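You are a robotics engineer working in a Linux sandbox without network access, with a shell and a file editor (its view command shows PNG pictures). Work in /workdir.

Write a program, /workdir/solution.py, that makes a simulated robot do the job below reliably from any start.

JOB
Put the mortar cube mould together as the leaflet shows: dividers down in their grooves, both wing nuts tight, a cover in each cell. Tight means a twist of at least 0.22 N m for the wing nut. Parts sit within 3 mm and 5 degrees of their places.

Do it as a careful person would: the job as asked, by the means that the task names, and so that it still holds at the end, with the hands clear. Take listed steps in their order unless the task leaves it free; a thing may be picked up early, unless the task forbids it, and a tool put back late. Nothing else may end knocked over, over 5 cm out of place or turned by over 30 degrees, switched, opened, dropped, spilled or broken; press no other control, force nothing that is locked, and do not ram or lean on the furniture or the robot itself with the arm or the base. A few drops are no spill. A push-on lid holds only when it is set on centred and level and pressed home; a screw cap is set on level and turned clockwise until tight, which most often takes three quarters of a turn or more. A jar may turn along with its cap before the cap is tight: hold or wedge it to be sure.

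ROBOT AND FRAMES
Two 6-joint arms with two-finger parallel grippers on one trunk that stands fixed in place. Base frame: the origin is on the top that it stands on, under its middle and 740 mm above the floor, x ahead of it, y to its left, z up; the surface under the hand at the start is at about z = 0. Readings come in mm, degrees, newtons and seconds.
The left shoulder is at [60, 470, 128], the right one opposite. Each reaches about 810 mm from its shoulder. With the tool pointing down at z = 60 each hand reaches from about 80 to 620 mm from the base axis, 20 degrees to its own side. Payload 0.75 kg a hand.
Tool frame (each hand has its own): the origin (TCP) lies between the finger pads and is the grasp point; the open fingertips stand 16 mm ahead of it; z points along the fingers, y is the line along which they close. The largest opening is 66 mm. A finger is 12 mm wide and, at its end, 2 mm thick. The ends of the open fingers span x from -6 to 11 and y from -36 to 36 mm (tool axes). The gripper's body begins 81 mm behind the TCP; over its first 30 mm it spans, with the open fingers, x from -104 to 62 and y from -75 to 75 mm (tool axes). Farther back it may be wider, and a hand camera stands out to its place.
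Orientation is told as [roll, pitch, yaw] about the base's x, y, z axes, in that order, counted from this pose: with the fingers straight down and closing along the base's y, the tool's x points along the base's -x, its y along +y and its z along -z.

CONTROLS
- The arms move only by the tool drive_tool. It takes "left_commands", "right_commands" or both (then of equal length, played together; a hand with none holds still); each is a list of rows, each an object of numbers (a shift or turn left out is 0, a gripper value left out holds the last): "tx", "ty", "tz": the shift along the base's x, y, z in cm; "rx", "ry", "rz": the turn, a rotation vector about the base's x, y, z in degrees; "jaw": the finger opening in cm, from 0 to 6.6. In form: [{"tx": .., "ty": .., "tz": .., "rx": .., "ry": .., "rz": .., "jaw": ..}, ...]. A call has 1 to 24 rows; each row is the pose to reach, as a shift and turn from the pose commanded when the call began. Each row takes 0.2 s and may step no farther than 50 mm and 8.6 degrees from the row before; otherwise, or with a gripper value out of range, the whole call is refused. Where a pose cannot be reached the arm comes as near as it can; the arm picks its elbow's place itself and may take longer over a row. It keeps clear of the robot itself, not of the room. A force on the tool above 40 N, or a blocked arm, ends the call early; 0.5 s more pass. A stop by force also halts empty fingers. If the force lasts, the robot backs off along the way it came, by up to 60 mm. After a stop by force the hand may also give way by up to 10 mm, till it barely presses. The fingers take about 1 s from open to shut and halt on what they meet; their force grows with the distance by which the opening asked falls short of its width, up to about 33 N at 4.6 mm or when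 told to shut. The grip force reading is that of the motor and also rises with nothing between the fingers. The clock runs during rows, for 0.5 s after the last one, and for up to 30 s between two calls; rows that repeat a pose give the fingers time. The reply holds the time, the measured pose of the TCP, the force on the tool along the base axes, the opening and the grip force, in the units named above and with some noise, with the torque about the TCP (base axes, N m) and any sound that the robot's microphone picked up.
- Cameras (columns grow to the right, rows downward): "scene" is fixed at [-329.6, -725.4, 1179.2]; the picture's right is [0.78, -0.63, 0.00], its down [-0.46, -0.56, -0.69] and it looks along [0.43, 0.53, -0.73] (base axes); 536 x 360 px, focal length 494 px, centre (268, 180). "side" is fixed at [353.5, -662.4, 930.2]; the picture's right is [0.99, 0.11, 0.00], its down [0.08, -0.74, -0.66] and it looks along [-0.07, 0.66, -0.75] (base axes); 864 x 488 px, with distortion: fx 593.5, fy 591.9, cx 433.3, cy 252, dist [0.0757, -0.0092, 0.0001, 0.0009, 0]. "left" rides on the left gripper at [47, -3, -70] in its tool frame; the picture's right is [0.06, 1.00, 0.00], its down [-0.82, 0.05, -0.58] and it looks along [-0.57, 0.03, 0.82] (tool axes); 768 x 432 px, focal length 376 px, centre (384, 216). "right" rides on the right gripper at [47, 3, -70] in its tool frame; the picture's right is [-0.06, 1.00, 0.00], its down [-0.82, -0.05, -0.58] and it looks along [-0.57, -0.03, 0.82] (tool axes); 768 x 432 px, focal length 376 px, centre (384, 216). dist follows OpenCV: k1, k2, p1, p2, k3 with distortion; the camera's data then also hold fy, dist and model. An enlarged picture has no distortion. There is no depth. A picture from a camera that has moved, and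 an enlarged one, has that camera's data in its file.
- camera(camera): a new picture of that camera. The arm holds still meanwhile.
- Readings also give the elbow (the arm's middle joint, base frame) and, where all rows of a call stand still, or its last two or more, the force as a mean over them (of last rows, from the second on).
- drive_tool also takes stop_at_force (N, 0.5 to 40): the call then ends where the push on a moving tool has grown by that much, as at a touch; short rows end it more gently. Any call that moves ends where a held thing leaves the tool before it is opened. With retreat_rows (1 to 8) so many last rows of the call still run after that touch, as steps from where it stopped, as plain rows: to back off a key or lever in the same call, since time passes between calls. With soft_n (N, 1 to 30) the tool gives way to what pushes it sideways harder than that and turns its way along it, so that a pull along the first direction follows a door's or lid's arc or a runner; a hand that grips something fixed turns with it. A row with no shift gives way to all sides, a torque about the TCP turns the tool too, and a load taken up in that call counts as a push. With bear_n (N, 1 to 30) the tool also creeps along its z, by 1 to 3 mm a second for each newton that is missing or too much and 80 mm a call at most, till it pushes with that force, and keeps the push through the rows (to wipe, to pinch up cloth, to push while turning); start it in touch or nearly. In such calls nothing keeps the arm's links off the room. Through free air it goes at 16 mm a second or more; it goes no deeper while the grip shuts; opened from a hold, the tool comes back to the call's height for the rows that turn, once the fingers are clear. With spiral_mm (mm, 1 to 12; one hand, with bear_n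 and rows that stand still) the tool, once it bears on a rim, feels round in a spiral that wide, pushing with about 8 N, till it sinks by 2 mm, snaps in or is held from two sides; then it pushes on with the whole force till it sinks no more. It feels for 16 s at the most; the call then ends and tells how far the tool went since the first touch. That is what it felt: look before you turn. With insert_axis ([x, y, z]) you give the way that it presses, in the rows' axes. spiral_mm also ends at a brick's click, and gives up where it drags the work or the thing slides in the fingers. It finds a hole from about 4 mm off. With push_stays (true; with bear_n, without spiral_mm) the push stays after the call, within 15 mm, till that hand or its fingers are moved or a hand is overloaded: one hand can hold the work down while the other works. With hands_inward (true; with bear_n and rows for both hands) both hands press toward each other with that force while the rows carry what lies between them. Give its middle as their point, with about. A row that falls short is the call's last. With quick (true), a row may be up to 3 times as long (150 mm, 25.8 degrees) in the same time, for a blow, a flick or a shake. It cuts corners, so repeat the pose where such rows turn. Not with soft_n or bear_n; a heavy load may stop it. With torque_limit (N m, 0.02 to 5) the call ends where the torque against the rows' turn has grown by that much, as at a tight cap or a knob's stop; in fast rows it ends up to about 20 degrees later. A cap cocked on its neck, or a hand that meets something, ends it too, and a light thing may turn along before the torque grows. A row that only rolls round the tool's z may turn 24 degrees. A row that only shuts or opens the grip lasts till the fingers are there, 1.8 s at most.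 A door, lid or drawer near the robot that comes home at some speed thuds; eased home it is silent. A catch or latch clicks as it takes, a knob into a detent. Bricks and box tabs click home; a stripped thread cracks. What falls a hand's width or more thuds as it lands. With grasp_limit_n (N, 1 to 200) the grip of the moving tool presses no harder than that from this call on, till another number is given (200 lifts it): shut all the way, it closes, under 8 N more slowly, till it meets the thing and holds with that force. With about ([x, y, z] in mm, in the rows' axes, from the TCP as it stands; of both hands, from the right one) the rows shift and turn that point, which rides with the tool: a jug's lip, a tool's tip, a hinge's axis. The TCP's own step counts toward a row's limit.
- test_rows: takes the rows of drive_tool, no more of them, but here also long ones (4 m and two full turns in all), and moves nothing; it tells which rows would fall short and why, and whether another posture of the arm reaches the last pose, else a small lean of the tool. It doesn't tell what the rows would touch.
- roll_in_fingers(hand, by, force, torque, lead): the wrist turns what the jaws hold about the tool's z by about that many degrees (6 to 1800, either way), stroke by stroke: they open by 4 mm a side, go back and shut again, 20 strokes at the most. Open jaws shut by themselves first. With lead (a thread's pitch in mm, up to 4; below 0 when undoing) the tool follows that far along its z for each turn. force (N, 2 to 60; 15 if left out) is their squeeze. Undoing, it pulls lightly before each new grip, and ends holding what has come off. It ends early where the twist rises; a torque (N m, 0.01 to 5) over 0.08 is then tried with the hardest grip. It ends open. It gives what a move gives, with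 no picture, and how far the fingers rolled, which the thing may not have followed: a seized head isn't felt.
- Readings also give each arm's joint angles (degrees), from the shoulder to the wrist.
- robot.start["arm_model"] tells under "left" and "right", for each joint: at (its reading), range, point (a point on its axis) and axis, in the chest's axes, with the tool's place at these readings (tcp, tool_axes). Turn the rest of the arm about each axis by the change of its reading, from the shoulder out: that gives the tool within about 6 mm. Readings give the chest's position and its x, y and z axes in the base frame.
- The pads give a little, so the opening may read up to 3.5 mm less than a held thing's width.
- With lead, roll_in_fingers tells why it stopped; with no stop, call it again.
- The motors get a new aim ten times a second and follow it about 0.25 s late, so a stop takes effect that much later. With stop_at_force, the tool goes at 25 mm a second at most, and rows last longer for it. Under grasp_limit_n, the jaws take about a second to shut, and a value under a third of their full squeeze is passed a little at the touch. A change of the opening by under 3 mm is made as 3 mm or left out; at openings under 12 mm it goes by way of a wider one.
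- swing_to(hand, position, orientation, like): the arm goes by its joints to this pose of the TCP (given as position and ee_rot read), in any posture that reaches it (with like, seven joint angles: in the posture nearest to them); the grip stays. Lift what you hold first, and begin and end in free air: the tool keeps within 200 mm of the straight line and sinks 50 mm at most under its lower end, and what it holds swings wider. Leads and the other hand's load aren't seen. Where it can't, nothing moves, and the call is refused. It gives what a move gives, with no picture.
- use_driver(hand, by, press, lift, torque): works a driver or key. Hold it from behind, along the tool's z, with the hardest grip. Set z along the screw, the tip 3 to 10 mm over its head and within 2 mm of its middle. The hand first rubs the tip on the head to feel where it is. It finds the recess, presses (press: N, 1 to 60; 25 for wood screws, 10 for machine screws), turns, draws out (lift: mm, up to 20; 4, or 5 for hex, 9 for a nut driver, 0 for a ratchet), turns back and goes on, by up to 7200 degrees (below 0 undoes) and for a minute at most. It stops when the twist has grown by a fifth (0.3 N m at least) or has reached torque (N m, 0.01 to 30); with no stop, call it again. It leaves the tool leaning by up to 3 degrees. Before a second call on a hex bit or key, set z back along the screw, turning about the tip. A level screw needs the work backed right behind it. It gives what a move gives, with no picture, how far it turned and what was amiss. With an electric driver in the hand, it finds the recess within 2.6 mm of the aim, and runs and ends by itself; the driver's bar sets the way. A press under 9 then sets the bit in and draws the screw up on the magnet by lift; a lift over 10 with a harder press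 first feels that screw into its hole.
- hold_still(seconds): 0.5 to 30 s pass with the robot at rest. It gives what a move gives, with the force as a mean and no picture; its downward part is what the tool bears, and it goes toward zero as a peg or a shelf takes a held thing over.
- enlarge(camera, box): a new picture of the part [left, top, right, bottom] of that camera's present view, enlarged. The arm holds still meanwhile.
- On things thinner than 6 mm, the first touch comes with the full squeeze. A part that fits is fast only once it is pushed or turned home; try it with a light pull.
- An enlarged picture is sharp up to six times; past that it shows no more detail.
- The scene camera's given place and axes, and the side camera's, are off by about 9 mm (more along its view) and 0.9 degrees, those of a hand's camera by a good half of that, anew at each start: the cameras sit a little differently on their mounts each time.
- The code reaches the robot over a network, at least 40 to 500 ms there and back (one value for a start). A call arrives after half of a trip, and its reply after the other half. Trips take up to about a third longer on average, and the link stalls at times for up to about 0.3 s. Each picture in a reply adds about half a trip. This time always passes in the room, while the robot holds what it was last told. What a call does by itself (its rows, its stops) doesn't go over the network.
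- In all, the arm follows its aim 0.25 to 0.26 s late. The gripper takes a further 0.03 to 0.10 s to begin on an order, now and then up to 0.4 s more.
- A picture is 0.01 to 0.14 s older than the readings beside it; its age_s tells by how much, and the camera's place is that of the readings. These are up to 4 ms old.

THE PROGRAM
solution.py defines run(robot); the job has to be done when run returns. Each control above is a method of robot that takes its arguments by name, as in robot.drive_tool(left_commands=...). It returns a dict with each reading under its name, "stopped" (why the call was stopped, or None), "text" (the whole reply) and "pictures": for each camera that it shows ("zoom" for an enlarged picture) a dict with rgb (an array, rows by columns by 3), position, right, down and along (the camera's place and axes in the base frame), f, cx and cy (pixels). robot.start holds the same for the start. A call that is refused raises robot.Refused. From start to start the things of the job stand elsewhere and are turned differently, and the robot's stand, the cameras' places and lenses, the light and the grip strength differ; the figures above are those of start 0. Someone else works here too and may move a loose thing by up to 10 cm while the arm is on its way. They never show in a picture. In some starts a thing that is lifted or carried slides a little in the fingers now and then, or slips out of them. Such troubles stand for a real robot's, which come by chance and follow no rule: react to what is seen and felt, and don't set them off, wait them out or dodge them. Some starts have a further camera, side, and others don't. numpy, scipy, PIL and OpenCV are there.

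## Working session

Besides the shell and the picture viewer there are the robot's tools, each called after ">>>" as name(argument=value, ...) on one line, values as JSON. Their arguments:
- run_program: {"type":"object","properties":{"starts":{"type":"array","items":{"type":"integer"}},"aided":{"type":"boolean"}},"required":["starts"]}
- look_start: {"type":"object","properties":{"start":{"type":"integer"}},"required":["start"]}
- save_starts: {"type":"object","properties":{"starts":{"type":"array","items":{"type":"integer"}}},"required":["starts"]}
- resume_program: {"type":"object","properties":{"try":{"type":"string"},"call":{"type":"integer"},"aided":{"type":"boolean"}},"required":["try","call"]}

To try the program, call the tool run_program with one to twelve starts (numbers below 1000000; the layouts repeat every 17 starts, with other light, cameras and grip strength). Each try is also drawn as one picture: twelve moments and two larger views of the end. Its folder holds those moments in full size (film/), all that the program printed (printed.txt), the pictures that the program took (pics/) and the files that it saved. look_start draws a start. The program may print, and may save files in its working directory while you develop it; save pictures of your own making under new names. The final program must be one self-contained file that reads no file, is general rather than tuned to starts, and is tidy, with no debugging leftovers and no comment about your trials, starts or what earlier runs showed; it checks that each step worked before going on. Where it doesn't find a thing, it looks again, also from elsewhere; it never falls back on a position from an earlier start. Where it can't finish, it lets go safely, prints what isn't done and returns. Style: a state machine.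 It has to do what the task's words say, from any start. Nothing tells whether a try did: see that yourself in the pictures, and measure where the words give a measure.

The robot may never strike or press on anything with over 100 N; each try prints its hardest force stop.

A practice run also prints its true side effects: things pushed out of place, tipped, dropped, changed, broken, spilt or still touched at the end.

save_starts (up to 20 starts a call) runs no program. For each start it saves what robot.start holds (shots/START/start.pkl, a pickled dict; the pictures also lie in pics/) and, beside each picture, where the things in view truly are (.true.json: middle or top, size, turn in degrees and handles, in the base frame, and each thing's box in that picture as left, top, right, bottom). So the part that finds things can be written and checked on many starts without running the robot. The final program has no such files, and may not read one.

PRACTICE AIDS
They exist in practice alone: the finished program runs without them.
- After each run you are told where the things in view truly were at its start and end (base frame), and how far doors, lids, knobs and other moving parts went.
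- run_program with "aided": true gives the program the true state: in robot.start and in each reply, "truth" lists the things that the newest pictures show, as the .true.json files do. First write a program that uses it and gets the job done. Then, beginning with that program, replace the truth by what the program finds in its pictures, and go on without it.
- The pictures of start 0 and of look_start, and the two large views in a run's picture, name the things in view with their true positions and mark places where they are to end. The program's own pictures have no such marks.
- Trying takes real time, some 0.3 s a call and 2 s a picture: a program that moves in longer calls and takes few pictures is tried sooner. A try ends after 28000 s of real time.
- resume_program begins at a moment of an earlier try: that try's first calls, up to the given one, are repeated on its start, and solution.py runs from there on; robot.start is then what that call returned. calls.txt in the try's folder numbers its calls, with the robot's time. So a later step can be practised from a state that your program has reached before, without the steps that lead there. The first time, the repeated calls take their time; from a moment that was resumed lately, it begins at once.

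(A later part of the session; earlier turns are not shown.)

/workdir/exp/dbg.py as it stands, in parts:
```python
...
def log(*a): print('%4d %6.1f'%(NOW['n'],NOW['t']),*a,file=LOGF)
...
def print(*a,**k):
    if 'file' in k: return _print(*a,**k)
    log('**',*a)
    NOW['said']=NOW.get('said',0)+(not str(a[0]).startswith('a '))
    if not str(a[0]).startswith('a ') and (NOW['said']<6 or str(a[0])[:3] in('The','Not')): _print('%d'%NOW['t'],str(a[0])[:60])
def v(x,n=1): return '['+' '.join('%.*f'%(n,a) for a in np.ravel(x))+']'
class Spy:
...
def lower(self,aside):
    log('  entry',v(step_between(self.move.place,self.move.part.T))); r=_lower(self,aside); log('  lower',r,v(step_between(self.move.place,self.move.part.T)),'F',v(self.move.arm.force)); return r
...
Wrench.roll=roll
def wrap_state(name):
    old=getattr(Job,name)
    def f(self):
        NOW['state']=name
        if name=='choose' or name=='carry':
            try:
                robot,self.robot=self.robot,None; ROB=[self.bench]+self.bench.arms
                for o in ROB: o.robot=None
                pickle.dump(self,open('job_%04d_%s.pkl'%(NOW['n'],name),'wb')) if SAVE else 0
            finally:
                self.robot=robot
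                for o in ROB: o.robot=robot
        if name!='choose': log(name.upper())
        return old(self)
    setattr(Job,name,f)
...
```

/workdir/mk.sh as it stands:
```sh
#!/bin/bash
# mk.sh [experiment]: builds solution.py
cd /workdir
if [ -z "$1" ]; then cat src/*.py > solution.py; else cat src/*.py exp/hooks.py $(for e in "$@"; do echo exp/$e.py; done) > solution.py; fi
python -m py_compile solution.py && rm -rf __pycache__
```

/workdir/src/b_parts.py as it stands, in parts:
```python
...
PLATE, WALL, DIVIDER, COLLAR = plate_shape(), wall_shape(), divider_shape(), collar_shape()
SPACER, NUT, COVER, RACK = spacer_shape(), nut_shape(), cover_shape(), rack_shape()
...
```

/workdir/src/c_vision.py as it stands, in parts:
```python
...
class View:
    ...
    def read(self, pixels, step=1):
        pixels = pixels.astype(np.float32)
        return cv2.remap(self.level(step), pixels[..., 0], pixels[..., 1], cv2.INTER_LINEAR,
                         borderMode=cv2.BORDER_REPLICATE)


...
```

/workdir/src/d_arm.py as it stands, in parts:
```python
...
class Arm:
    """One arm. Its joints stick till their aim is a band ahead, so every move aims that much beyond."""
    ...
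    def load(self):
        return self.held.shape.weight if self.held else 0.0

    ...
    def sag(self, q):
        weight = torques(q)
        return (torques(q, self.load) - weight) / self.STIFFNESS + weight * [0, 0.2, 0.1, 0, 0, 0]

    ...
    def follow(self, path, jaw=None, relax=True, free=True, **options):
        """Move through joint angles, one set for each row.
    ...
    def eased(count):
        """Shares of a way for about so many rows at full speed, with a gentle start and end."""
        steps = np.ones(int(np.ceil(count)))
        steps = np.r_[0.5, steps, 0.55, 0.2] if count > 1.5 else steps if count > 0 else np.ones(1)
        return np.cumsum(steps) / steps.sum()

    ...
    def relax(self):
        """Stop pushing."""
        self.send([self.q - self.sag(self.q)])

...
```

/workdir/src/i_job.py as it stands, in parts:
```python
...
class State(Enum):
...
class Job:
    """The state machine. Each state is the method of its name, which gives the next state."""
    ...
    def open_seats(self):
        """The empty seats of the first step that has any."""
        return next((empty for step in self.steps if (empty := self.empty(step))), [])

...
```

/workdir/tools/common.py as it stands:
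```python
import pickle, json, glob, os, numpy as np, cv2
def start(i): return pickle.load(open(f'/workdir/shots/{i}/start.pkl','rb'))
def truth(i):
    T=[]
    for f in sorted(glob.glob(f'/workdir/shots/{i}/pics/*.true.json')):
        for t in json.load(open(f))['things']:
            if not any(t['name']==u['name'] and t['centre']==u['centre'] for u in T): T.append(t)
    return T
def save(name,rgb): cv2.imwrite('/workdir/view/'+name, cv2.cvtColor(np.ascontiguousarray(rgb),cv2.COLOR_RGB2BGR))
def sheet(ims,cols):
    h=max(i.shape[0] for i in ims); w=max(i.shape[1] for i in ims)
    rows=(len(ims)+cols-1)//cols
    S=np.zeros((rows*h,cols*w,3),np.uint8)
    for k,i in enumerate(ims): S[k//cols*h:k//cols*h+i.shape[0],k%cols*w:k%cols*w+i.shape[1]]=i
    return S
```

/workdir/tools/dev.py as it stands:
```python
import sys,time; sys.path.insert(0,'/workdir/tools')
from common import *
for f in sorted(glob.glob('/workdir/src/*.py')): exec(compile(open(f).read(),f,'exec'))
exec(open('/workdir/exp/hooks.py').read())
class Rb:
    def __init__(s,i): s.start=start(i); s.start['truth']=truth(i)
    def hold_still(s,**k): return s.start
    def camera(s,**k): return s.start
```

```bash
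cd /workdir; ls runs | tail -12; grep -n -B8 -A6 "STOP" runs/030_start52/log.txt | cut -c1-230 | head -90
```

```text
027_start49
027_start50
028_start51
028_start53
029_start52
029_start53
029_start54
029_start55
030_start52
030_start55
030_start57
030_start62
50- 123  197.5 ** a wall is in place
51- 125  197.5   plan wall left at [503 -22 0] -> seat [329 101 14] tilt 31/30 q3 55/114 cost 4.6 early 0 0.0s
52- 125  197.5 REACH
53- 128  207.5   look#30 x1 l hand [-0.4 1.6 -0.5 -0.1 0.3 0.1] sup [0.91 932.37] 0.2s | wall [-0.3 -0.5 0.0 0.0 0.0 -0.0] sup [0.91 407.49] gap 29.6 truth [511.0, -5.0, 25.0] yaw 92.0 tilt 0 (me [503 -23 25] 92)
54- 128  207.5 GRASP
55- 136  221.8 CARRY
56- 138  221.8   look#32 x1 l hand [1.2 -1.1 -0.8 -0.3 0.1 -0.2] sup [0.90 2284.10] 0.3s | wall [2.0 -0.5 1.9 0.9 0.7 0.4] sup [0.92 700.87] gap 13.8 truth [514.0, -5.0, 57.0] yaw 96.0 tilt 9 (me [506 -23 57] 96)
57- 139  221.8   plan wall left at [510 -22 33] -> seat [329 101 14] tilt 36/31 q3 63/114 cost 1.3 early 0 0.0s
58: 140  224.5 STOP drive_tool stopped in row 4 (left hand): the force on the tool passed its limit at 40 N (the readings are from after the stop); the commanded pose is now the measured one
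59- 140  224.5 ** carry: the left hand was stopped: stopped in row 4 (left hand): the force on the tool passed its limit at 40 N (the readings are from after the stop); the commanded pose is now the measured one
60- 140  224.5 RECOVER
61- 142  227.2 CARRY
62- 144  227.2   look#34 x1 l hand [-0.4 0.2 -0.1 -0.0 0.1 0.1] sup [0.89 2513.90] 0.3s | wall [0.1 -0.1 -0.1 0.0 0.0 -0.1] sup [0.93 706.11] gap 13.6 truth [506.0, 1.0, 58.0] yaw 95.0 tilt 8 (me [497 -16 59] 96)
63- 145  227.2   plan wall left at [500 -15 34] -> seat [329 101 14] tilt 33/31 q3 63/115 cost 1.3 early 0 0.0s
64: 146  229.9 STOP drive_tool stopped in row 4 (left hand): the force on the tool passed its limit at 40 N (the readings are from after the stop); the commanded pose is now the measured one
65- 146  229.9 ** carry: the left hand was stopped: stopped in row 4 (left hand): the force on the tool passed its limit at 40 N (the readings are from after the stop); the commanded pose is now the measured one
66- 146  229.9 RECOVER
67- 148  232.6 CARRY
68- 150  232.6   look#36 x1 l hand [-0.5 -0.1 1.1 0.3 -0.1 0.1] sup [0.88 2608.79] 0.4s | wall [0.7 -0.0 -0.8 -0.3 0.1 -0.1] sup [0.89 699.69] gap 13.6 truth [497.0, 8.0, 61.0] yaw 95.0 tilt 7 (me [489 -10 62] 95)
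69- 151  232.6   plan wall left at [491 -8 37] -> seat [329 101 14] tilt 30/31 q3 63/114 cost 1.3 early 0 0.0s
70: 152  235.4 STOP drive_tool stopped in row 5 (left hand): the force on the tool passed its limit at 40 N (the readings are from after the stop); the commanded pose is now the measured one
71- 152  235.4 ** carry: the left hand was stopped: stopped in row 5 (left hand): the force on the tool passed its limit at 40 N (the readings are from after the stop); the commanded pose is now the measured one
72- 152  235.4 RECOVER
73- 154  238.1 CARRY
74- 156  238.1   look#38 x1 l hand [0.8 0.9 -0.1 0.0 -0.2 0.1] sup [0.90 2788.10] 0.3s | wall [-0.3 -0.0 0.3 0.1 -0.1 -0.0] sup [0.93 704.52] gap 13.6 truth [487.0, 16.0, 67.0] yaw 94.0 tilt 7 (me [479 -1 67] 94)
75- 157  238.1   plan wall left at [481 2 42] -> seat [329 101 14] tilt 28/31 q3 63/114 cost 1.3 early 0 0.0s
76- 161  246.0   look#40 x1 l hand [-1.4 -0.8 0.9 0.2 -0.1 0.0] sup [0.86 4114.98] 0.5s | wall [0.3 0.0 -0.3 -0.7 -0.4 0.2] sup [0.92 709.77] gap 13.6 truth [336.0, 115.0, 53.0] yaw 94.0 tilt 0 (me [328 98 53] 94)
--
492- 841 1395.5 TIGHTEN
493- 844 1404.4   look#255 x1 r hand [-0.2 0.1 -0.3 -0.0 0.0 0.0] sup [0.80 2673.47] 0.5s | wing nut [0.0 0.0 0.1 0.0 0.0 -7.5] sup [0.92 230.63] gap 28.8 truth [379.0, -5.0, 103.0] yaw 130.0 tilt 0 (me [370 -22 104] 129)
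494- 849 1416.8   roll r tilt 14 -60->159 of 160 twist 0.00 turned 1436 False
495- 851 1420.0 TIGHTEN
496- 854 1428.9   look#256 x1 r hand [-0.0 -0.0 -0.3 -0.1 0.1 0.0] sup [0.80 3209.50] 0.5s | wing nut [0.3 -0.1 0.6 0.0 0.0 -13.5] sup [0.92 226.54] gap 28.8 truth [379.0, -5.0, 103.0] yaw -63.0 tilt 0 (me [370 -22 104] -64)
497- 859 1442.0   roll r tilt 14 -48->161 of 162 twist 0.06 turned 1615 False
498- 861 1445.0 TIGHTEN
499- 864 1453.7   look#257 x1 r hand [0.2 0.0 0.2 0.0 0.0 0.0] sup [0.78 3556.68] 0.5s | wing nut [-0.3 0.1 0.7 0.0 0.0 -11.6] sup [0.91 223.66] gap 28.8 truth [379.0, -5.0, 102.0] yaw 116.0 tilt 0 (me [370 -22 103] 115)
500: 869 1465.9 STOP drive_tool stopped in row 15 (right hand): the torque grew by the amount asked; the commanded pose is now the measured one
501- 881 1478.6   roll r tilt 14 -48->118 of 162 twist 0.54 turned 1784 True
502- 883 1481.7 ** a wing nut is tight after 5.3 turns
503- 883 1481.7 TIGHTEN
504- 887 1495.3   look#258 x1 l hand [0.5 0.1 1.0 0.1 -0.2 0.1] sup [0.82 1795.07] 0.4s | wing nut [-0.3 0.4 -0.3 0.0 0.0 0.1] sup [0.91 225.44] gap 28.8 truth [359.0, 246.0, 102.0] yaw -31.0 tilt 0 (me [351 229 102] -31)
505- 892 1508.5   roll l tilt 0 6->164 of 162 twist 0.22 turned 1749 False
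506- 894 1511.6 TIGHTEN
507- 897 1520.3   look#259 x1 l hand [0.1 -0.0 -0.7 -0.2 -0.0 -0.1] sup [0.88 3206.64] 0.4s | wing nut [0.0 -0.0 -0.1 0.0 0.0 0.1] sup [0.89 224.30] gap 28.8 truth [359.0, 246.0, 102.0] yaw -148.0 tilt 0 (me [351 229 102] -149)
508: 901 1529.2 STOP drive_tool stopped in row 7 (left hand): the torque grew by the amount asked; the commanded pose is now the measured one
509- 907 1535.5   roll l tilt 0 -56->16 of 162 twist 0.55 turned 1867 True
510- 909 1538.7 ** a wing nut is tight after 5.3 turns
511- 909 1538.7 TIGHTEN
512- 913 1552.4   look#260 x1 r hand [0.0 0.0 0.2 0.0 -0.0 -0.1] sup [0.84 2801.00] 0.5s | wing nut [0.3 -0.1 0.1 0.0 0.0 1.6] sup [0.91 233.08] gap 28.8 truth [379.0, -5.0, 102.0] yaw -9.0 tilt 0 (me [371 -22 102] -9)
513: 917 1560.3 STOP drive_tool stopped in row 6 (right hand): the torque grew by the amount asked; the commanded pose is now the measured one
514- 923 1566.7   roll r tilt 14 -102->-55 of 118 twist 0.74 turned 1910 True
515- 925 1569.9 ** a wing nut is tight after 5.3 turns
516- 929 1580.5   plan cover left at [351 507 0] -> seat [361 103 58] tilt 0/0 q3 129/83 cost 0.8 early 0 0.7s
517- 929 1580.5 REACH
518- 931 1585.5   look#261 x1 l hand [0.1 -0.8 0.0 0.1 -0.0 0.0] sup [0.85 2285.51] 0.2s | cover [-0.1 0.2 0.0 0.0 0.0 0.2] sup [0.79 372.03] gap 37.8 truth [359.0, 523.0, 20.0] yaw 94.0 tilt 0 (me [351 507 20] 4)
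519- 931 1585.5 GRASP
```

```bash
cd /workdir; ls runs/030_start52 | head -5; ls runs/030_start52 | grep -v jpg; sed -n 1,3p runs/030_start52/calls.txt | cut -c1-400; cat tools/t22.py tools/t23.py | head -60
```

```text
001_far.jpg
002_calibrate.jpg
003_calibrate.jpg
004_calibrate.jpg
005_calibrate.jpg
calls.txt
film
film.png
log.txt
pics
printed.txt
solution.py
1 1.2 s hold_still
2 1.4 s camera
3 2.7 s hold_still
from dev import *
ims=[]
for k in range(17):
    tr=truth(k); 
    kit=[(t['name'],t['centre']) for t in tr if t['name'] in KIND and t['centre'][1]<-230]
    oth=[(t['name'],t['centre'],t['size']) for t in tr if t['name'] not in KIND]
    print(k,kit,'||',oth[:2])
from dev import *
ims=[]
for k in (11,28,9,5):
    st=start(k); cam='side' if 'side' in st['pictures'] else 'scene'; p=st['pictures'][cam]; v=View(p,camera_frame(p))
    s=Search(v,(100,-520),(680,-150)); n=s.BORDER; c,_=s.flattened(0); im=(255*(c[n:-n,n:-n]/255)**.7).astype(np.uint8); im=cv2.resize(im,None,fx=3,fy=3,interpolation=cv2.INTER_CUBIC)
    for y in (-350,-300,-250): cv2.line(im,(0,int((y+520)*1.5)),(20,int((y+520)*1.5)),(255,0,0),2)
    ims.append(im[::-1])
save('a.png',sheet(ims,2))
```

```bash
cd /workdir; cat > exp/e17.py <<'EOF'
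def run(robot):
    arm=Arm(robot,'left'); arm.jaw=0
    class H: shape=WALL
    arm.held=H; arm.aim=arm.q-arm.sag(arm.q)
    q0=arm.q.copy(); print('q0',q0,arm.force)
    def go(q,step,eased=True):
        n=np.max(np.abs(q-arm.q))/step; a=arm.q.copy()
        try:
            arm.follow([a+s*(q-a) for s in arm.eased(n)],relax=False); return 'ok F%s'%arm.force.round(0)
        except Trouble as e: return 'STOP %s moved %s F%s'%(str(e).split('stopped in')[1][:8],(arm.q-a).round(1)[1:3],arm.force.round(0))
    up=q0+[0,-18,0,0,18,0]; print(go(up,1))
    for q3 in (63,53):
        for ds,de in ((-14,25),(0,25),(-14,0)):
            for step in (1.5,3,4.5):
                s=up+[0,(63-q3)*.5-0,q3-q0[2],0,(63-q3)*.5,0]
                go(s,1.5); arm.relax()
                print(q3,ds,de,step,go(s+[0,ds,de,0,-ds-de,0],step))
EOF
./mk.sh e17
```

```text
(no output)
```

>>> resume_program(try="030_start52", call=139)

```text
start 52: the program ran to its end; ended at 387 s after 57 calls; force stops 0; side effects: mould wall1 is still touched; picture: runs/031_start52/film.png
truly, at the start (base frame, mm): mould plate middle [369.0, 120.0, 49.0], turned -86.0 degrees; mould wall middle [531.0, 373.0, 25.0], turned 4.0 degrees; mould wall middle [511.0, -5.0, 25.0], turned 92.0 degrees; divider middle [370.0, 424.0, 31.0], turned -101.0 degrees; divider middle [363.0, 389.0, 31.0], turned -101.0 degrees; divider middle [356.0, 354.0, 31.0], turned -101.0 degrees; divider middle [349.0, 318.0, 31.0], turned -101.0 degrees; filling collar middle [392.0, -194.0, 10.0], turned 3.0 degrees; spacer middle [376.0, -92.0, 10.0], turned 32.0 degrees; spacer middle [268.0, -266.0, 10.0], turned -82.0 degrees; cell cover middle [359.0, 523.0, 20.0], turned 94.0 degrees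; cell cover middle [209.0, 281.0, 20.0], turned 94.0 degrees; cell cover middle [467.0, 533.0, 20.0], turned 17.0 degrees; wing nut middle [254.0, -29.0, 9.0], turned 92.0 degrees; wing nut middle [252.0, 167.0, 9.0], turned 74.0 degrees; pier brick middle [438.0, -359.0, 17.0], turned 93.0 degrees
truly, at the end (base frame, mm): mould plate middle [369.0, 120.0, 49.0], turned -86.0 degrees; mould wall middle [401.0, 123.0, 39.0], turned -86.0 degrees; mould wall middle [398.0, 91.0, 280.0], turned 87.0 degrees; divider middle [370.0, 424.0, 31.0], turned -101.0 degrees; divider middle [363.0, 389.0, 31.0], turned -101.0 degrees; divider middle [356.0, 354.0, 31.0], turned -101.0 degrees; divider middle [349.0, 318.0, 31.0], turned -101.0 degrees; filling collar middle [392.0, -194.0, 10.0], turned 3.0 degrees; spacer middle [376.0, -92.0, 10.0], turned 32.0 degrees; spacer middle [268.0, -266.0, 10.0], turned -82.0 degrees; cell cover middle [359.0, 523.0, 20.0], turned 94.0 degrees; cell cover middle [209.0, 281.0, 20.0], turned 94.0 degrees; cell cover middle [467.0, 533.0, 20.0], turned 17.0 degrees; wing nut middle [254.0, -29.0, 9.0], turned 92.0 degrees; wing nut middle [252.0, 167.0, 9.0], turned 74.0 degrees; keystone middle [474.0, -780.0, 36.0], turned -95.0 degrees
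q0 [-43.86  46.19  53.46 -13.49  49.56  48.02] [-9.1  7.7 -7.1]
ok F[ 11. -12.  -3.]
63 -14 25 1.5 ok F[ 14. -13.  -3.]
63 -14 25 3 ok F[ 14. -14.  -2.]
63 -14 25 4.5 ok F[ 15. -14.  -2.]
63 0 25 1.5 ok F[ 14. -12.   7.]
63 0 25 3 ok F[ 9. -7.  7.]
63 0 25 4.5 ok F[ 6. -5.  5.]
63 -14 0 1.5 ok F[ 3. -5. -9.]
63 -14 0 3 ok F[ 12. -13.   0.]
63 -14 0 4.5 ok F[ 15. -16.   4.]
53 -14 25 1.5 ok F[ 16. -14.  -0.]
53 -14 25 3 ok F[ 16. -15.  -1.]
53 -14 25 4.5 ok F[ 15. -16.  -1.]
53 0 25 1.5 ok F[ 4. -4.  1.]
53 0 25 3 ok F[ 2. -2.  2.]
53 0 25 4.5 ok F[ 2. -3.  2.]
53 -14 0 1.5 ok F[ 15. -16.   6.]
53 -14 0 3 ok F[ 14. -15.   3.]
53 -14 0 4.5 ok F[ 11. -11.  -0.]
```

```bash
cd /workdir; python - <<'EOF'
import re
s=open('exp/dbg.py').read()
a=s.index('def wrap_state(name):'); 
s=s[:a]+'''GLOBALS={id(x):k for k,x in list(globals().items()) if isinstance(x,Shape) or k in('UPRIGHT','LYING')}
class Pk(pickle.Pickler):
    def persistent_id(s,o):
        if isinstance(o,Spy): return 'robot'
        return GLOBALS.get(id(o))
class Up(pickle.Unpickler):
    def persistent_load(s,k): return NOW['robot'] if k=='robot' else globals()[k]
    def find_class(s,m,n): return globals()[n] if n in globals() and 'numpy' not in m else super().find_class(m,n)
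import types
def dump(job,name):
    mod=sys.modules.setdefault(Job.__module__,types.ModuleType(Job.__module__))
    for k,x in list(globals().items()):
        if isinstance(x,type) and x.__module__==Job.__module__ and getattr(mod,k,None) is not x: setattr(mod,k,x)
    Pk(open('job_%04d_%s.pkl'%(NOW['n'],name),'wb')).dump(job)
def wrap_state(name):
    old=getattr(Job,name)
    def f(self):
        NOW['state']=name
        if name in('choose','carry','insert') and not(name=='choose' and self.open_seats and self.open_seats[0].shape is COVER and not self.tight and NOW['n']%4):
            try: dump(self,name)
            except Exception as e: log('dump failed',repr(e))
        if name!='choose': log(name.upper())
        if UNTIL and UNTIL(self): return State.DONE
        return old(self)
    setattr(Job,name,f)
UNTIL=RESUME=None
for s_ in State:
    if s_ is not State.DONE: wrap_state(s_.name.lower())
_follow=Arm.follow
def follow(self,path,*a,**k):
    q=self.q
    try: _follow(self,path,*a,**k)
    except Trouble:
        log('   from',v(q),'to',v(path[-1]),'rows',len(path),'row4',v(path[min(3,len(path)-1)]),'now',v(self.q),'F',v(self.force)); raise
Arm.follow=follow
def run(robot):
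    NOW['robot']=robot=Spy(robot)
    try:
        if not RESUME: return Job(robot).run()
        job=Up(open(RESUME,'rb')).load(); name=RESUME[:-4].split('_')[-1]; NOW['n']=int(RESUME.split('_')[-2])
        job.survey=lambda: (job.__dict__.pop('survey'),State[name.upper()])[1]
        job.run()
    except Exception: log(traceback.format_exc()); raise
'''
open('exp/dbg.py','w').write(s)
EOF
cat > exp/until.py <<'EOF'
UNTIL=lambda job: job.open_seats and job.open_seats[0].shape is not WALL
EOF
./mk.sh dbg until
```

```text
(no output)
```

>>> run_program(starts=[52], aided=true)

```text
start 52: the program ran to its end; ended at 283 s after 200 calls; force stops 6, the hardest at 40 N; side effects: none; picture: runs/032_start52/film.png
truly, at the start (base frame, mm): mould plate middle [369.0, 120.0, 49.0], turned -86.0 degrees; mould wall middle [531.0, 373.0, 25.0], turned 4.0 degrees; mould wall middle [511.0, -5.0, 25.0], turned 92.0 degrees; divider middle [370.0, 424.0, 31.0], turned -101.0 degrees; divider middle [363.0, 389.0, 31.0], turned -101.0 degrees; divider middle [356.0, 354.0, 31.0], turned -101.0 degrees; divider middle [349.0, 318.0, 31.0], turned -101.0 degrees; filling collar middle [392.0, -194.0, 10.0], turned 3.0 degrees; spacer middle [376.0, -92.0, 10.0], turned 32.0 degrees; spacer middle [268.0, -266.0, 10.0], turned -82.0 degrees; cell cover middle [359.0, 523.0, 20.0], turned 94.0 degrees; cell cover middle [209.0, 281.0, 20.0], turned 94.0 degrees; cell cover middle [467.0, 533.0, 20.0], turned 17.0 degrees; wing nut middle [254.0, -29.0, 9.0], turned 92.0 degrees; wing nut middle [252.0, 167.0, 9.0], turned 74.0 degrees; pier brick middle [438.0, -359.0, 17.0], turned 93.0 degrees
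truly, at the end (base frame, mm): mould plate middle [369.0, 120.0, 49.0], turned -86.0 degrees; mould wall middle [401.0, 122.0, 39.0], turned -86.0 degrees; mould wall middle [337.0, 117.0, 39.0], turned 95.0 degrees; divider middle [370.0, 424.0, 31.0], turned -101.0 degrees; divider middle [363.0, 389.0, 31.0], turned -101.0 degrees; divider middle [356.0, 354.0, 31.0], turned -101.0 degrees; divider middle [349.0, 318.0, 31.0], turned -101.0 degrees; filling collar middle [392.0, -194.0, 10.0], turned 3.0 degrees; spacer middle [376.0, -92.0, 10.0], turned 32.0 degrees; spacer middle [268.0, -266.0, 10.0], turned -82.0 degrees; cell cover middle [359.0, 523.0, 20.0], turned 94.0 degrees; cell cover middle [209.0, 281.0, 20.0], turned 94.0 degrees; cell cover middle [467.0, 533.0, 20.0], turned 17.0 degrees; wing nut middle [254.0, -29.0, 9.0], turned 92.0 degrees; wing nut middle [252.0, 167.0, 9.0], turned 74.0 degrees; keystone middle [474.0, -780.0, 36.0], turned -95.0 degrees
212 carry: the left hand was stopped: stopped in row 4 (left han
218 carry: the left hand was stopped: stopped in row 4 (left han
224 carry: the left hand was stopped: stopped in row 4 (left han
229 carry: the left hand was stopped: stopped in row 4 (left han
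235 carry: the left hand was stopped: stopped in row 5 (left han
283 Not done: divider, divider, divider, divider, collar, spacer
```

```bash
cd /workdir; ls runs/032_start52/*.pkl; grep -n -A1 "STOP\|dump" runs/032_start52/log.txt | cut -c1-260 | head -40
```

```text
runs/032_start52/job_0029_choose.pkl
runs/032_start52/job_0056_choose.pkl
runs/032_start52/job_0080_choose.pkl
runs/032_start52/job_0090_carry.pkl
runs/032_start52/job_0097_insert.pkl
runs/032_start52/job_0120_choose.pkl
runs/032_start52/job_0133_carry.pkl
runs/032_start52/job_0139_carry.pkl
runs/032_start52/job_0145_carry.pkl
runs/032_start52/job_0151_carry.pkl
runs/032_start52/job_0157_carry.pkl
runs/032_start52/job_0163_carry.pkl
runs/032_start52/job_0169_carry.pkl
runs/032_start52/job_0176_insert.pkl
runs/032_start52/job_0199_choose.pkl
58: 137  212.4 STOP drive_tool stopped in row 4 (left hand): the force on the tool passed its limit at 40 N (the readings are from after the stop); the commanded pose is now the measured one
59- 137  212.4    from [-44.5 49.6 50.1 -13.0 50.9 46.8] to [-44.6 9.2 113.7 -30.3 35.3 62.8] rows 24 row4 [-44.5 36.6 50.1 -13.0 64.0 46.8] now [-44.5 49.2 50.2 -12.8 54.1 46.7] F [4.5 -2.8 -1.5]
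--
65: 143  218.2 STOP drive_tool stopped in row 4 (left hand): the force on the tool passed its limit at 40 N (the readings are from after the stop); the commanded pose is now the measured one
66- 143  218.2    from [-44.6 49.1 50.0 -12.9 54.5 46.7] to [-44.9 9.3 113.0 -28.9 35.9 61.0] rows 24 row4 [-44.6 36.2 50.0 -12.9 67.5 46.7] now [-44.6 48.9 51.0 -12.9 57.7 46.6] F [-14.5 14.1 -4.9]
--
72: 149  224.0 STOP drive_tool stopped in row 4 (left hand): the force on the tool passed its limit at 40 N (the readings are from after the stop); the commanded pose is now the measured one
73- 149  224.0    from [-44.7 48.9 49.7 -12.7 58.5 46.3] to [-46.0 10.7 109.9 -23.6 39.1 55.7] rows 24 row4 [-44.7 36.3 49.7 -12.7 71.1 46.3] now [-44.7 48.5 49.9 -12.7 61.2 46.3] F [7.4 -6.9 -0.7]
--
79: 155  229.8 STOP drive_tool stopped in row 4 (left hand): the force on the tool passed its limit at 40 N (the readings are from after the stop); the commanded pose is now the measured one
80- 155  229.8    from [-44.7 48.5 48.9 -12.6 62.1 45.9] to [-46.0 10.8 109.7 -24.0 39.2 55.9] rows 24 row4 [-44.7 35.7 48.9 -12.6 74.9 45.9] now [-44.7 47.6 49.9 -12.3 64.9 46.0] F [-2.6 3.0 -1.7]
--
86: 161  235.6 STOP drive_tool stopped in row 5 (left hand): the force on the tool passed its limit at 40 N (the readings are from after the stop); the commanded pose is now the measured one
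87- 161  235.6    from [-44.7 47.7 48.7 -12.1 66.3 45.8] to [-46.8 11.7 108.2 -22.3 39.5 53.7] rows 24 row4 [-44.7 35.1 48.7 -12.1 78.9 45.8] now [-44.8 45.4 49.9 -12.1 69.7 45.9] F [-10.9 11.4 -4.8]
--
93: 167  241.5 STOP drive_tool stopped in row 5 (left hand): the force on the tool passed its limit at 40 N (the readings are from after the stop); the commanded pose is now the measured one
94- 167  241.5    from [-44.9 45.5 48.7 -11.6 70.4 45.2] to [-46.9 11.8 108.2 -22.2 39.5 53.7] rows 24 row4 [-44.9 32.9 48.7 -11.6 83.0 45.2] now [-44.9 43.5 49.8 -11.6 74.0 45.3] F [-7.1 7.8 -3.9]
```

```bash
cd /workdir; n=$(grep -n "plan collar" runs/030_start62/log.txt | head -1 | cut -d: -f1); sed -n "$n,+75p" runs/030_start62/log.txt | cut -c1-215
```

```text
 324  430.5   plan collar right at [376 -180 0] -> seat [333 144 64] tilt 30/30 q3 118/57 cost 4.6 early 0 0.0s
 324  430.5 REACH
 328  442.6   look#112 x1 r hand [-0.2 0.2 0.3 0.6 0.2 -0.1] sup [0.88 597.66] 0.1s | collar [0.0 0.7 0.0 0.0 0.0 0.2] sup [0.88 539.28] gap 19.9 truth [365.0, -198.0, 10.0] yaw 4.0 tilt 0 (me [376 -180 10] 5)
 328  442.6 GRASP
 335  454.3 CARRY
 337  454.3   look#114 x1 r hand [-0.7 0.9 -1.1 -0.1 0.0 0.5] sup [0.97 1148.45] 0.2s | collar [-1.4 0.2 -0.0 -0.2 0.1 -0.2] sup [0.97 1136.15] gap 3.5 truth [365.0, -197.0, 34.0] yaw 4.0 tilt 0 (me [376 -180 34] 4)
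 338  454.3   plan collar right at [376 -180 24] -> seat [333 144 64] tilt 30/30 q3 116/54 cost 5.7 early 0 0.0s
 343  469.1   look#116 x1 r hand [0.4 1.0 1.0 0.3 -0.5 0.0] sup [0.82 3039.07] 0.5s | collar [-0.1 0.0 0.2 -0.1 -0.2 -0.1] sup [0.87 628.02] gap 3.5 truth [326.0, 125.0, 122.0] yaw 89.0 tilt 1 (me [335 142 122] 89)
 343  469.1 INSERT
 344  470.9      slide [0.9 0.4 -0.6] dq [0.08 -0.09 1.10 0.70 -1.11 -0.59] err [-0.04 0.02 0.14 -0.02 -0.35 0.07] F [12 27 1] 
 345  471.9      slide [0.1 0.6 1.4] dq [0.04 0.02 0.47 0.10 -0.27 -0.24] err [-0.04 -0.14 0.11 0.25 -0.28 -0.16] F [6 13 2] 
 347  471.9   look#118 x1 r hand [0.2 -0.0 0.2 0.1 -0.1 0.0] sup [0.84 3235.47] 0.5s | collar [-0.1 0.0 0.1 -0.1 0.0 -0.0] sup [0.89 654.48] gap 3.5 truth [324.0, 127.0, 116.0] yaw 89.0 tilt 1 (me [333 145 116] 90)
 348  473.7      slide [1.3 -0.5 -0.4] dq [0.02 0.05 0.63 -0.12 -0.43 -0.04] err [-0.02 0.02 0.01 -0.38 -0.06 0.07] F [2 4 5] 
 349  474.9      slide [-1.3 -0.0 2.4] dq [0.02 0.02 0.40 0.44 -0.38 -0.19] err [-0.03 0.01 -0.47 0.44 0.69 -0.07] F [1 5 -0] 
 350  476.2      slide [0.3 0.5 0.9] dq [0.04 -0.12 -1.04 -0.66 0.89 0.50] err [-0.01 0.19 -0.52 -0.02 0.34 -0.28] F [-1 -1 -8] 
 351  477.2      slide [0.4 -0.4 -2.6] dq [0.01 -0.15 1.12 0.10 -0.96 0.11] err [0.03 0.02 0.41 -0.24 -0.39 0.31] F [11 26 -0] 
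 353  477.2   look#120 x1 r hand [-0.0 0.2 -0.1 -0.0 0.0 0.0] sup [0.84 3203.70] 0.5s | collar [0.0 0.0 0.1 -0.0 0.1 0.0] sup [0.89 648.29] gap 3.5 truth [324.0, 125.0, 112.0] yaw 89.0 tilt 1 (me [334 143 112] 89)
 354  479.0      slide [-0.8 -0.8 -1.1] dq [-0.02 0.07 -0.03 0.31 0.01 -0.47] err [-0.00 -0.09 0.33 0.14 0.00 0.08] F [-9 -21 -5] 
 355  480.1      slide [0.2 -1.1 -0.6] dq [0.00 0.13 0.08 -0.08 -0.44 -0.20] err [-0.01 0.01 -0.02 -0.21 0.31 -0.05] F [-1 -4 3] 
 356  481.9      slide [0.6 0.1 -0.5] dq [0.02 -0.12 -1.49 -0.00 1.27 0.49] err [0.03 -0.02 0.14 -0.27 -0.27 0.28] F [6 15 -4] 
 357  482.9      slide [0.5 -0.9 -2.4] dq [-0.04 0.06 0.47 0.35 -0.35 -0.45] err [-0.01 -0.08 0.56 -0.18 -0.39 -0.09] F [2 4 4] 
 359  482.9   look#122 x1 r hand [-0.1 -0.4 0.1 -0.1 0.0 -0.0] sup [0.85 3208.36] 0.5s | collar [-0.0 0.0 -0.0 -0.1 -0.0 -0.0] sup [0.90 640.92] gap 3.5 truth [324.0, 125.0, 112.0] yaw 89.0 tilt 1 (me [333 143 112] 
 360  484.7      slide [-1.1 0.3 2.5] dq [-0.06 0.28 -0.37 0.39 0.12 -0.10] err [0.09 -0.14 -0.19 0.02 0.26 -0.27] F [-11 -22 -6] 
 361  485.8      slide [0.4 0.2 -0.2] dq [-0.09 0.18 0.60 0.04 -0.69 0.15] err [-0.07 -0.02 0.13 0.18 -0.21 -0.00] F [1 2 5] 
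 361  485.8   entry [0.1 -0.3 34.7 0.1 -0.2 -0.1]
 362  487.8      slide [0.3 0.9 0.7] dq [0.06 0.20 1.27 0.04 -1.32 -0.44] err [0.00 0.20 -0.48 -0.00 0.21 0.11] F [1 1 4] push
 364  487.8   look#124 x1 r hand [0.0 -0.1 0.0 -0.0 0.0 -0.0] sup [0.85 3425.38] 0.6s | collar [-0.3 0.0 -0.1 0.0 0.0 0.1] sup [0.88 659.31] gap 3.5 truth [324.0, 127.0, 100.0] yaw 89.0 tilt 1 (me [333 144 100] 89)
 365  491.1      slide [0.1 1.2 5.2] dq [0.00 0.42 2.37 0.31 -2.59 -0.84] err [-0.05 -0.17 -0.51 0.31 0.29 -0.89] F [-5 -11 8] push
 367  491.1   look#126 x1 r hand [0.1 -0.1 -0.1 -0.1 0.0 0.0] sup [0.81 3361.38] 0.5s | collar [0.1 -0.4 -0.8 -4.5 -0.4 -1.7] sup [0.71 749.52] gap 4.2 truth [323.0, 128.0, 93.0] yaw 89.0 tilt 5 (me [333 145 93] 89)
 367  491.1   lower False [1.0 -0.5 18.9 -5.2 -0.1 -0.1] F [-4.9 -10.8 7.8]
 368  494.4      slide [-0.2 0.6 0.9] dq [-1.56 1.51 -8.03 4.18 9.02 0.76] err [-0.01 0.15 -0.40 0.13 0.22 0.16] F [-12 -24 -5] 
 369  495.4      slide [-0.2 0.0 1.5] dq [0.00 -0.14 1.06 -0.03 -0.85 -0.40] err [0.01 0.13 -0.55 -0.04 0.56 -0.02] F [11 22 0] 
 371  495.4   look#128 x1 r hand [-0.0 0.5 -0.2 0.1 -0.1 0.0] sup [0.85 3557.47] 0.6s | collar [0.0 0.3 0.6 4.2 0.2 1.7] sup [0.91 686.32] gap 3.5 truth [324.0, 127.0, 113.0] yaw 90.0 tilt 6 (me [333 145 113] 90)
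 372  497.6      slide [1.1 -0.5 -4.3] dq [1.53 -2.29 4.88 -4.69 -5.08 1.23] err [-0.16 0.22 0.36 0.25 -0.35 -0.27] F [13 28 0] 
 373  498.6      slide [0.5 -0.3 -1.1] dq [0.16 -0.19 0.04 -0.18 -0.08 0.14] err [0.08 -0.03 0.22 -0.45 -0.24 0.21] F [13 27 -2] 
 373  498.6   entry [-0.4 -0.6 34.1 -0.3 0.1 -0.1]
 374  500.4      slide [-0.3 -0.4 1.0] dq [-0.09 0.22 1.17 0.69 -1.28 -0.67] err [0.01 -0.14 0.06 -0.04 0.10 0.07] F [2 4 4] push
 376  500.4   look#130 x1 r hand [-0.0 -0.4 0.3 0.0 0.0 -0.1] sup [0.85 3394.43] 0.6s | collar [-0.2 -0.0 -0.3 0.1 0.0 0.1] sup [0.87 661.06] gap 3.5 truth [323.0, 126.0, 101.0] yaw 89.0 tilt 1 (me [332 143 101] 90)
 377  503.7      slide [-0.4 0.1 3.4] dq [-0.01 0.73 1.87 0.26 -2.54 -0.75] err [0.01 -0.38 0.14 0.14 -0.08 0.09] F [2 3 6] push
 379  503.7   look#132 x1 r hand [0.1 -0.2 -0.0 -0.0 -0.0 0.1] sup [0.84 3173.22] 0.5s | collar [0.2 -0.0 -0.1 -0.3 -2.3 -0.4] sup [0.86 638.09] gap 3.5 truth [323.0, 127.0, 88.0] yaw 89.0 tilt 2 (me [332 144 88] 90
 380  507.0      slide [-1.2 1.0 10.8] dq [-0.49 -0.40 4.87 2.85 -5.66 -2.93] err [0.12 -0.91 -0.15 0.07 0.25 -0.07] F [9 21 1] push
 382  507.0   look#134 x1 r hand [-0.1 0.5 -0.2 0.0 -0.0 -0.0] sup [0.85 3366.87] 0.5s | collar [0.2 -0.1 -0.4 -0.5 -5.5 -0.1] sup [0.87 676.72] gap 3.5 truth [323.0, 128.0, 82.0] yaw 89.0 tilt 5 (me [332 145 82] 89
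 382  507.0 ** insert: the collar has slid in the fingers
 382  507.0 RECOVER
 385  512.9 CARRY
 387  512.9   look#136 x1 r hand [0.1 0.2 -0.4 -0.0 -0.1 0.0] sup [0.86 3383.22] 0.6s | collar [1.1 0.1 1.1 0.7 -8.0 0.6] sup [0.92 598.86] gap 3.5 truth [323.0, 132.0, 106.0] yaw 89.0 tilt 13 (me [332 149 106] 89)
 388  512.9   plan collar right at [332 147 96] -> SPOT [190 -170 0] tilt 27/40 q3 44/118 cost 15.2 early 0 0.8s
 389  516.1 STOP drive_tool stopped in row 3 (right hand): the force on the tool passed its limit at 40 N (the readings are from after the stop); the commanded pose is now the measured one
 389  516.1 ** carry: the right hand was stopped: stopped in row 3 (right hand): the force on the tool passed its limit at 40 N (the readings are from after the stop); the commanded pose is now the measured one
 389  516.1 RECOVER
 392  519.7 CARRY
 394  519.7   look#138 x1 r hand [-0.0 -0.5 0.3 -0.0 0.0 -0.1] sup [0.86 3357.15] 0.6s | collar [3.4 0.0 3.0 -0.2 2.1 0.3] sup [0.93 594.26] gap 3.5 truth [320.0, 131.0, 105.0] yaw 88.0 tilt 13 (me [329 148 105] 88)
 395  519.7   plan collar right at [329 146 96] -> SPOT [190 -170 0] tilt 28/40 q3 45/118 cost 15.0 early 0 0.8s
 396  522.9 STOP drive_tool stopped in row 4 (right hand): the force on the tool passed its limit at 40 N (the readings are from after the stop); the commanded pose is now the measured one
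 396  522.9 ** carry: the right hand was stopped: stopped in row 4 (right hand): the force on the tool passed its limit at 40 N (the readings are from after the stop); the commanded pose is now the measured one
 396  522.9 RECOVER
 399  526.8 CARRY
 401  526.8   look#140 x1 r hand [0.1 0.1 0.2 -0.0 -0.1 0.0] sup [0.85 3455.97] 0.5s | collar [4.1 -0.2 3.5 1.1 2.5 -1.1] sup [0.93 606.42] gap 3.5 truth [321.0, 130.0, 103.0] yaw 89.0 tilt 13 (me [331 147 103] 90)
 402  526.8   plan collar right at [330 145 94] -> seat [332 143 64] tilt 28/41 q3 46/75 cost 4.4 early 0 0.0s
 403  529.2 STOP drive_tool stopped in row 5 (right hand): the force on the tool passed its limit at 40 N (the readings are from after the stop); the commanded pose is now the measured one
 403  529.2 ** carry: the right hand was stopped: stopped in row 5 (right hand): the force on the tool passed its limit at 40 N (the readings are from after the stop); the commanded pose is now the measured one
 403  529.2 RECOVER
 406  533.9 CARRY
 408  533.9   look#142 x1 r hand [-0.1 0.0 -0.1 0.1 0.1 -0.0] sup [0.86 3287.01] 0.6s | collar [3.5 0.1 4.4 -0.0 -3.3 0.8] sup [0.95 554.45] gap 3.5 truth [319.0, 132.0, 112.0] yaw 88.0 tilt 17 (me [328 149 112] 89)
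 408  533.9 ** carry: no way is found to take a collar to its place
 408  533.9 RECOVER
 411  539.4 CARRY
 413  539.4   look#144 x1 r hand [-0.1 -0.2 -0.1 -0.0 -0.0 -0.0] sup [0.86 3256.29] 0.6s | collar [0.2 0.2 0.7 -0.3 -1.2 0.6] sup [0.95 543.62] gap 3.5 truth [318.0, 133.0, 115.0] yaw 88.0 tilt 18 (me [327 150 115] 
 413  539.4 ** carry: no way is found to take a collar to its place
 413  539.4 RECOVER
 416  544.8 CARRY
 418  544.8   look#146 x1 r hand [-0.2 0.2 -0.1 -0.0 0.1 0.1] sup [0.86 3254.01] 0.5s | collar [0.4 0.1 0.5 -0.1 -0.0 0.3] sup [0.95 522.05] gap 3.5 truth [317.0, 134.0, 117.0] yaw 88.0 tilt 19 (me [326 151 117] 88)
 418  544.8 ** carry: no way is found to take a collar to its place
 418  544.8 RECOVER
 421  550.1 CARRY
 423  550.1   look#148 x1 r hand [0.0 0.0 0.1 -0.1 0.0 -0.0] sup [0.85 3205.59] 0.5s | collar [0.4 0.0 -0.6 -0.6 2.8 -0.1] sup [0.95 526.55] gap 3.8 truth [317.0, 133.0, 115.0] yaw 88.0 tilt 17 (me [326 150 115] 88)
```

```bash
cd /workdir/tools; cat dev.py | head -50; OMP_NUM_THREADS=1 timeout 550 python t20.py 0 1 2 3 4 5 6 7 8 9 10 11 12 13 14 15 16
```

```text
import sys,time; sys.path.insert(0,'/workdir/tools')
from common import *
for f in sorted(glob.glob('/workdir/src/*.py')): exec(compile(open(f).read(),f,'exec'))
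exec(open('/workdir/exp/hooks.py').read())
class Rb:
    def __init__(s,i): s.start=start(i); s.start['truth']=truth(i)
    def hold_still(s,**k): return s.start
    def camera(s,**k): return s.start
0 div l c2.5 t10/10 q142/96 | div l c2.6 t10/10 q143/72 | col r c5.0 t30/30 q122/53 | win r c5.1 t30/60 q105/94 | win* r c11.6 t20/20 q82/113 | win l c4.9 t30/60 q101/119 | Wl t0 q104 span300 | Wr t7 q59 span300
1 wal l c9.1 t22/20 q42/57 L | col r c5.7 t40/40 q117/60 | spa r c2.8 t10/10 q126/61 | spa* r c7.0 t10/10 q83/68 | win r c6.5 t10/80 q77/103 | win l c7.8 t0/90 q114/123 | Wr t14 q63 span300 | Wl t0 q103 span300
2 wal* r c8.0 t20/20 q55/105 | div l c2.5 t10/10 q139/82 | div l c4.2 t20/20 q138/55 | col r c3.4 t10/10 q100/57 | win l c4.4 t40/50 q134/102 | win l c5.8 t30/60 q102/75 | Wr t0 q75 span300 | Wl t0 q92 span300
3 div l c3.5 t20/20 q123/61 | col r c3.0 t10/10 q140/57 | spa l c3.5 t20/20 q60/106 | spa r c3.6 t20/20 q101/91 | win r c8.8 t10/80 q60/111 | win l c9.5 t10/100 q57/104 | Wl t0 q101 span300 | Wr t0 q73 span300
4 wal r c3.3 t30/30 q65/53 | col r c7.2 t30/30 q114/54 | spa r c2.8 t10/10 q120/67 | win l c6.0 t20/70 q78/127 | win* r c11.7 t10/10 q93/93 | win r c4.4 t40/50 q116/82 | Wr t7 q58 span300 | Wl t0 q103 span300
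5 div l c2.5 t10/10 q135/71 | col r c4.4 t30/30 q113/58 | spa l c3.1 t20/20 q142/102 | win r c9.5 t10/100 q87/98 | win* l c13.7 t20/20 q93/110 | win l c5.5 t30/60 q70/122 | Wl t0 q105 span300 | Wr t7 q60 span300
6 wal l c3.4 t30/30 q53/122 | col r c6.9 t30/30 q126/49 | spa r c2.7 t10/10 q81/61 | spa l c3.1 t20/20 q94/106 | win r c4.2 t40/50 q112/80 | win l c7.1 t10/80 q98/102 | Wl t0 q113 span300 | Wl t7 q61 span300
7 div l c2.9 t10/10 q132/60 | col r c3.4 t20/20 q114/58 | win r c5.0 t30/60 q105/90 | win* r c13.1 t10/10 q45/101 | win l c4.9 t40/50 q92/105 | Wl t0 q98 span300 | Wr t7 q73 span300
8 div l c2.6 t10/10 q143/107 | div l c2.6 t10/10 q144/124 | col l c6.9 t40/40 q46/112 | spa* r c7.1 t20/20 q70/64 | win l c4.3 t40/50 q116/107 | win r c7.1 t10/80 q59/69 | Wl t0 q100 span300 | Wl t7 q127 span300
9 wal* r c7.4 t20/20 q59/87 | div l c2.5 t10/10 q134/96 | div l c5.1 t20/20 q128/52 | col r c3.0 t20/20 q102/66 | win r c5.3 t50/40 q141/89 | win* r c13.0 t30/30 q81/110 | win l c4.8 t30/60 q111/112 | Wr t0 q71 span300 | Wl t0 q90 span300
10 wal* r c8.3 t20/20 q62/89 | wal l c2.6 t20/20 q52/103 | div l c2.9 t10/10 q126/133 | spa* r c8.2 t0/0 q112/82 | spa l c3.3 t20/20 q76/128 | win r c4.4 t40/50 q101/66 | win r c5.8 t30/60 q101/67 | Wl t0 q91 span300 | Wl t21 q127 span300
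11 wal r c6.3 t31/30 q136/57 L | div l c2.5 t10/10 q140/103 | div l c2.5 t10/10 q140/81 | col r c4.5 t30/30 q118/58 | spa r c3.2 t20/20 q94/81 | win r c7.0 t10/80 q90/105 | win l c7.8 t0/90 q118/126 | Wl t0 q110 span300 | Wl t7 q62 span300
12 wal* r c7.1 t10/10 q67/91 | div l c2.6 t10/10 q135/87 | div l c3.3 t20/20 q126/62 | col r c3.3 t20/20 q90/59 | spa l c3.4 t20/20 q69/99 | win r c7.5 t0/90 q67/108 | win l c11.0 t10/100 q70/119 | Wl t0 q96 span300 | Wr t0 q66 span300
13 wal* r c7.8 t10/10 q52/66 | div l c3.5 t20/20 q134/62 | col r c3.6 t20/20 q139/60 | spa l c2.8 t10/10 q111/99 | win l c6.5 t10/80 q116/114 | win* r c10.2 t20/20 q112/95 | win r c4.3 t40/50 q131/90 | Wr t7 q74 span300 | Wl t0 q94 span300
14 wal l c3.0 t30/30 q56/68 | div l c2.5 t10/10 q105/90 | div l c5.6 t20/20 q117/91 E | spa r c4.6 t30/30 q88/73 | win l c4.4 t40/50 q113/89 | win r c5.0 t30/60 q120/102 | Wl t28 q87 span300 | Wl t7 q73 span300
15 div l c3.4 t20/20 q120/59 | col r c3.5 t20/20 q121/57 | spa* r c7.1 t10/10 q68/93 | win r c7.1 t10/80 q107/116 | win* r c10.9 t10/10 q122/109 | win l c4.6 t30/60 q84/118 | Wl t0 q96 span300 | Wr t7 q72 span300
16 wal l c3.8 t30/30 q48/121 | col r c6.6 t30/30 q114/60 | win r c6.8 t10/80 q61/101 | win l c9.3 t10/80 q79/125 | Wr t7 q67 span300 | Wl t0 q110 span300
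```

```bash
cd /workdir; grep -n -B6 -A16 "left the tool" runs/030_start55/log.txt | cut -c1-200 | head -50; grep -l "left the tool" runs/*/log.txt
```

```text
365- 562  789.0 REACH
366- 564  791.1   look#192 x3 r hand [-0.8 0.9 0.3 0.3 0.1 -0.2] sup [0.62 355.96] 0.3s | wing nut [-0.5 0.5 0.0 0.0 0.0 -0.4] sup [0.54 248.87] gap 57.7 truth [398.0, -116.0, 9.0] yaw -90.0 tilt 90 (
367- 564  791.1 GRASP
368- 572  805.3 CARRY
369- 574  805.3   look#194 x3 r hand [-0.0 0.0 0.0 -0.0 0.0 -0.0] sup [0.91 241.89] 0.5s | wing nut [1.3 0.4 -1.1 12.0 0.0 -12.7] sup [0.91 226.76] gap 42.0 truth [399.0, -118.0, 31.0] yaw -88.0 tilt 
370- 575  805.3   plan wing nut right at [428 -126 33] -> seat [357 -12 97] tilt 43/50 q3 96/85 cost 2.4 early 0 0.0s
371: 576  810.6 STOP drive_tool stopped in row 15 (right hand): the held thing left the tool; the commanded pose is now the measured one
372- 576  810.6    text ['heard: thud']
373: 576  810.6 ** carry: the right hand was stopped: stopped in row 15 (right hand): the held thing left the tool; the commanded pose is now the measured one
374- 576  810.6 RECOVER
375- 579  814.5 SEEK
376- 582  819.0   look#195 x1 r hand [2.2 0.9 2.1 -0.4 -1.1 -0.2] sup [0.79 2433.62] 0.3s
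377- 582  819.0   discover 0.7s [('wing nut', '[332 -219 9]')] missing [] 
378- 584  819.0   plan wing nut right at [332 -219 9] -> seat [357 -12 97] tilt 40/50 q3 73/82 cost 6.4 early 0 0.1s
379- 584  819.0 REACH
380- 586  824.9   look#196 x1 r hand [0.9 0.1 -1.1 0.0 -0.0 0.0] sup [0.92 249.41] 0.1s | wing nut [-0.4 0.2 0.0 0.0 0.0 -0.2] sup [0.92 249.41] gap 57.4 truth [328.0, -204.0, 9.0] yaw -63.0 tilt 90 (
381- 586  824.9 GRASP
382- 593  837.3 CARRY
383- 595  837.3   look#198 x1 r hand [-0.0 -0.5 1.1 0.1 0.0 0.0] sup [0.90 386.89] 0.2s | wing nut [0.1 -0.1 -0.7 -0.3 -0.1 0.4] sup [0.90 386.89] gap 43.0 truth [328.0, -205.0, 33.0] yaw -64.0 tilt 9
384- 596  837.3   plan wing nut right at [332 -221 33] -> seat [357 -12 97] tilt 40/50 q3 73/82 cost 2.5 early 0 0.0s
385- 600  845.7   look#200 x1 r hand [-0.9 -0.1 -0.1 -0.0 -0.1 -0.0] sup [0.85 5257.51] 0.8s | wing nut [0.0 -0.0 0.1 -0.2 -0.3 -0.4] sup [0.90 328.97] gap 43.0 truth [342.0, -2.0, 123.0] yaw 26.0 til
386- 600  845.7 INSERT
387- 601  847.9      slide [2.2 1.5 0.8] dq [0.06 0.21 -0.13 0.00 -0.20 0.63] err [-0.06 0.37 -0.72 0.00 0.12 0.22] F [-13 -12 -2] 
388- 602  849.0      slide [-2.0 -0.5 -1.5] dq [0.06 -0.14 1.04 0.21 -0.45 -0.71] err [0.13 -0.18 0.57 0.05 -0.24 -0.08] F [16 13 -1] 
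389- 604  849.0   look#202 x1 r hand [0.2 0.1 0.2 0.1 -0.1 0.2] sup [0.86 5124.23] 0.7s | wing nut [0.0 -0.0 -0.1 -0.1 0.2 -0.1] sup [0.91 323.08] gap 43.0 truth [340.0, -2.0, 116.0] yaw 25.0 tilt 0 (
runs/030_start55/log.txt
```

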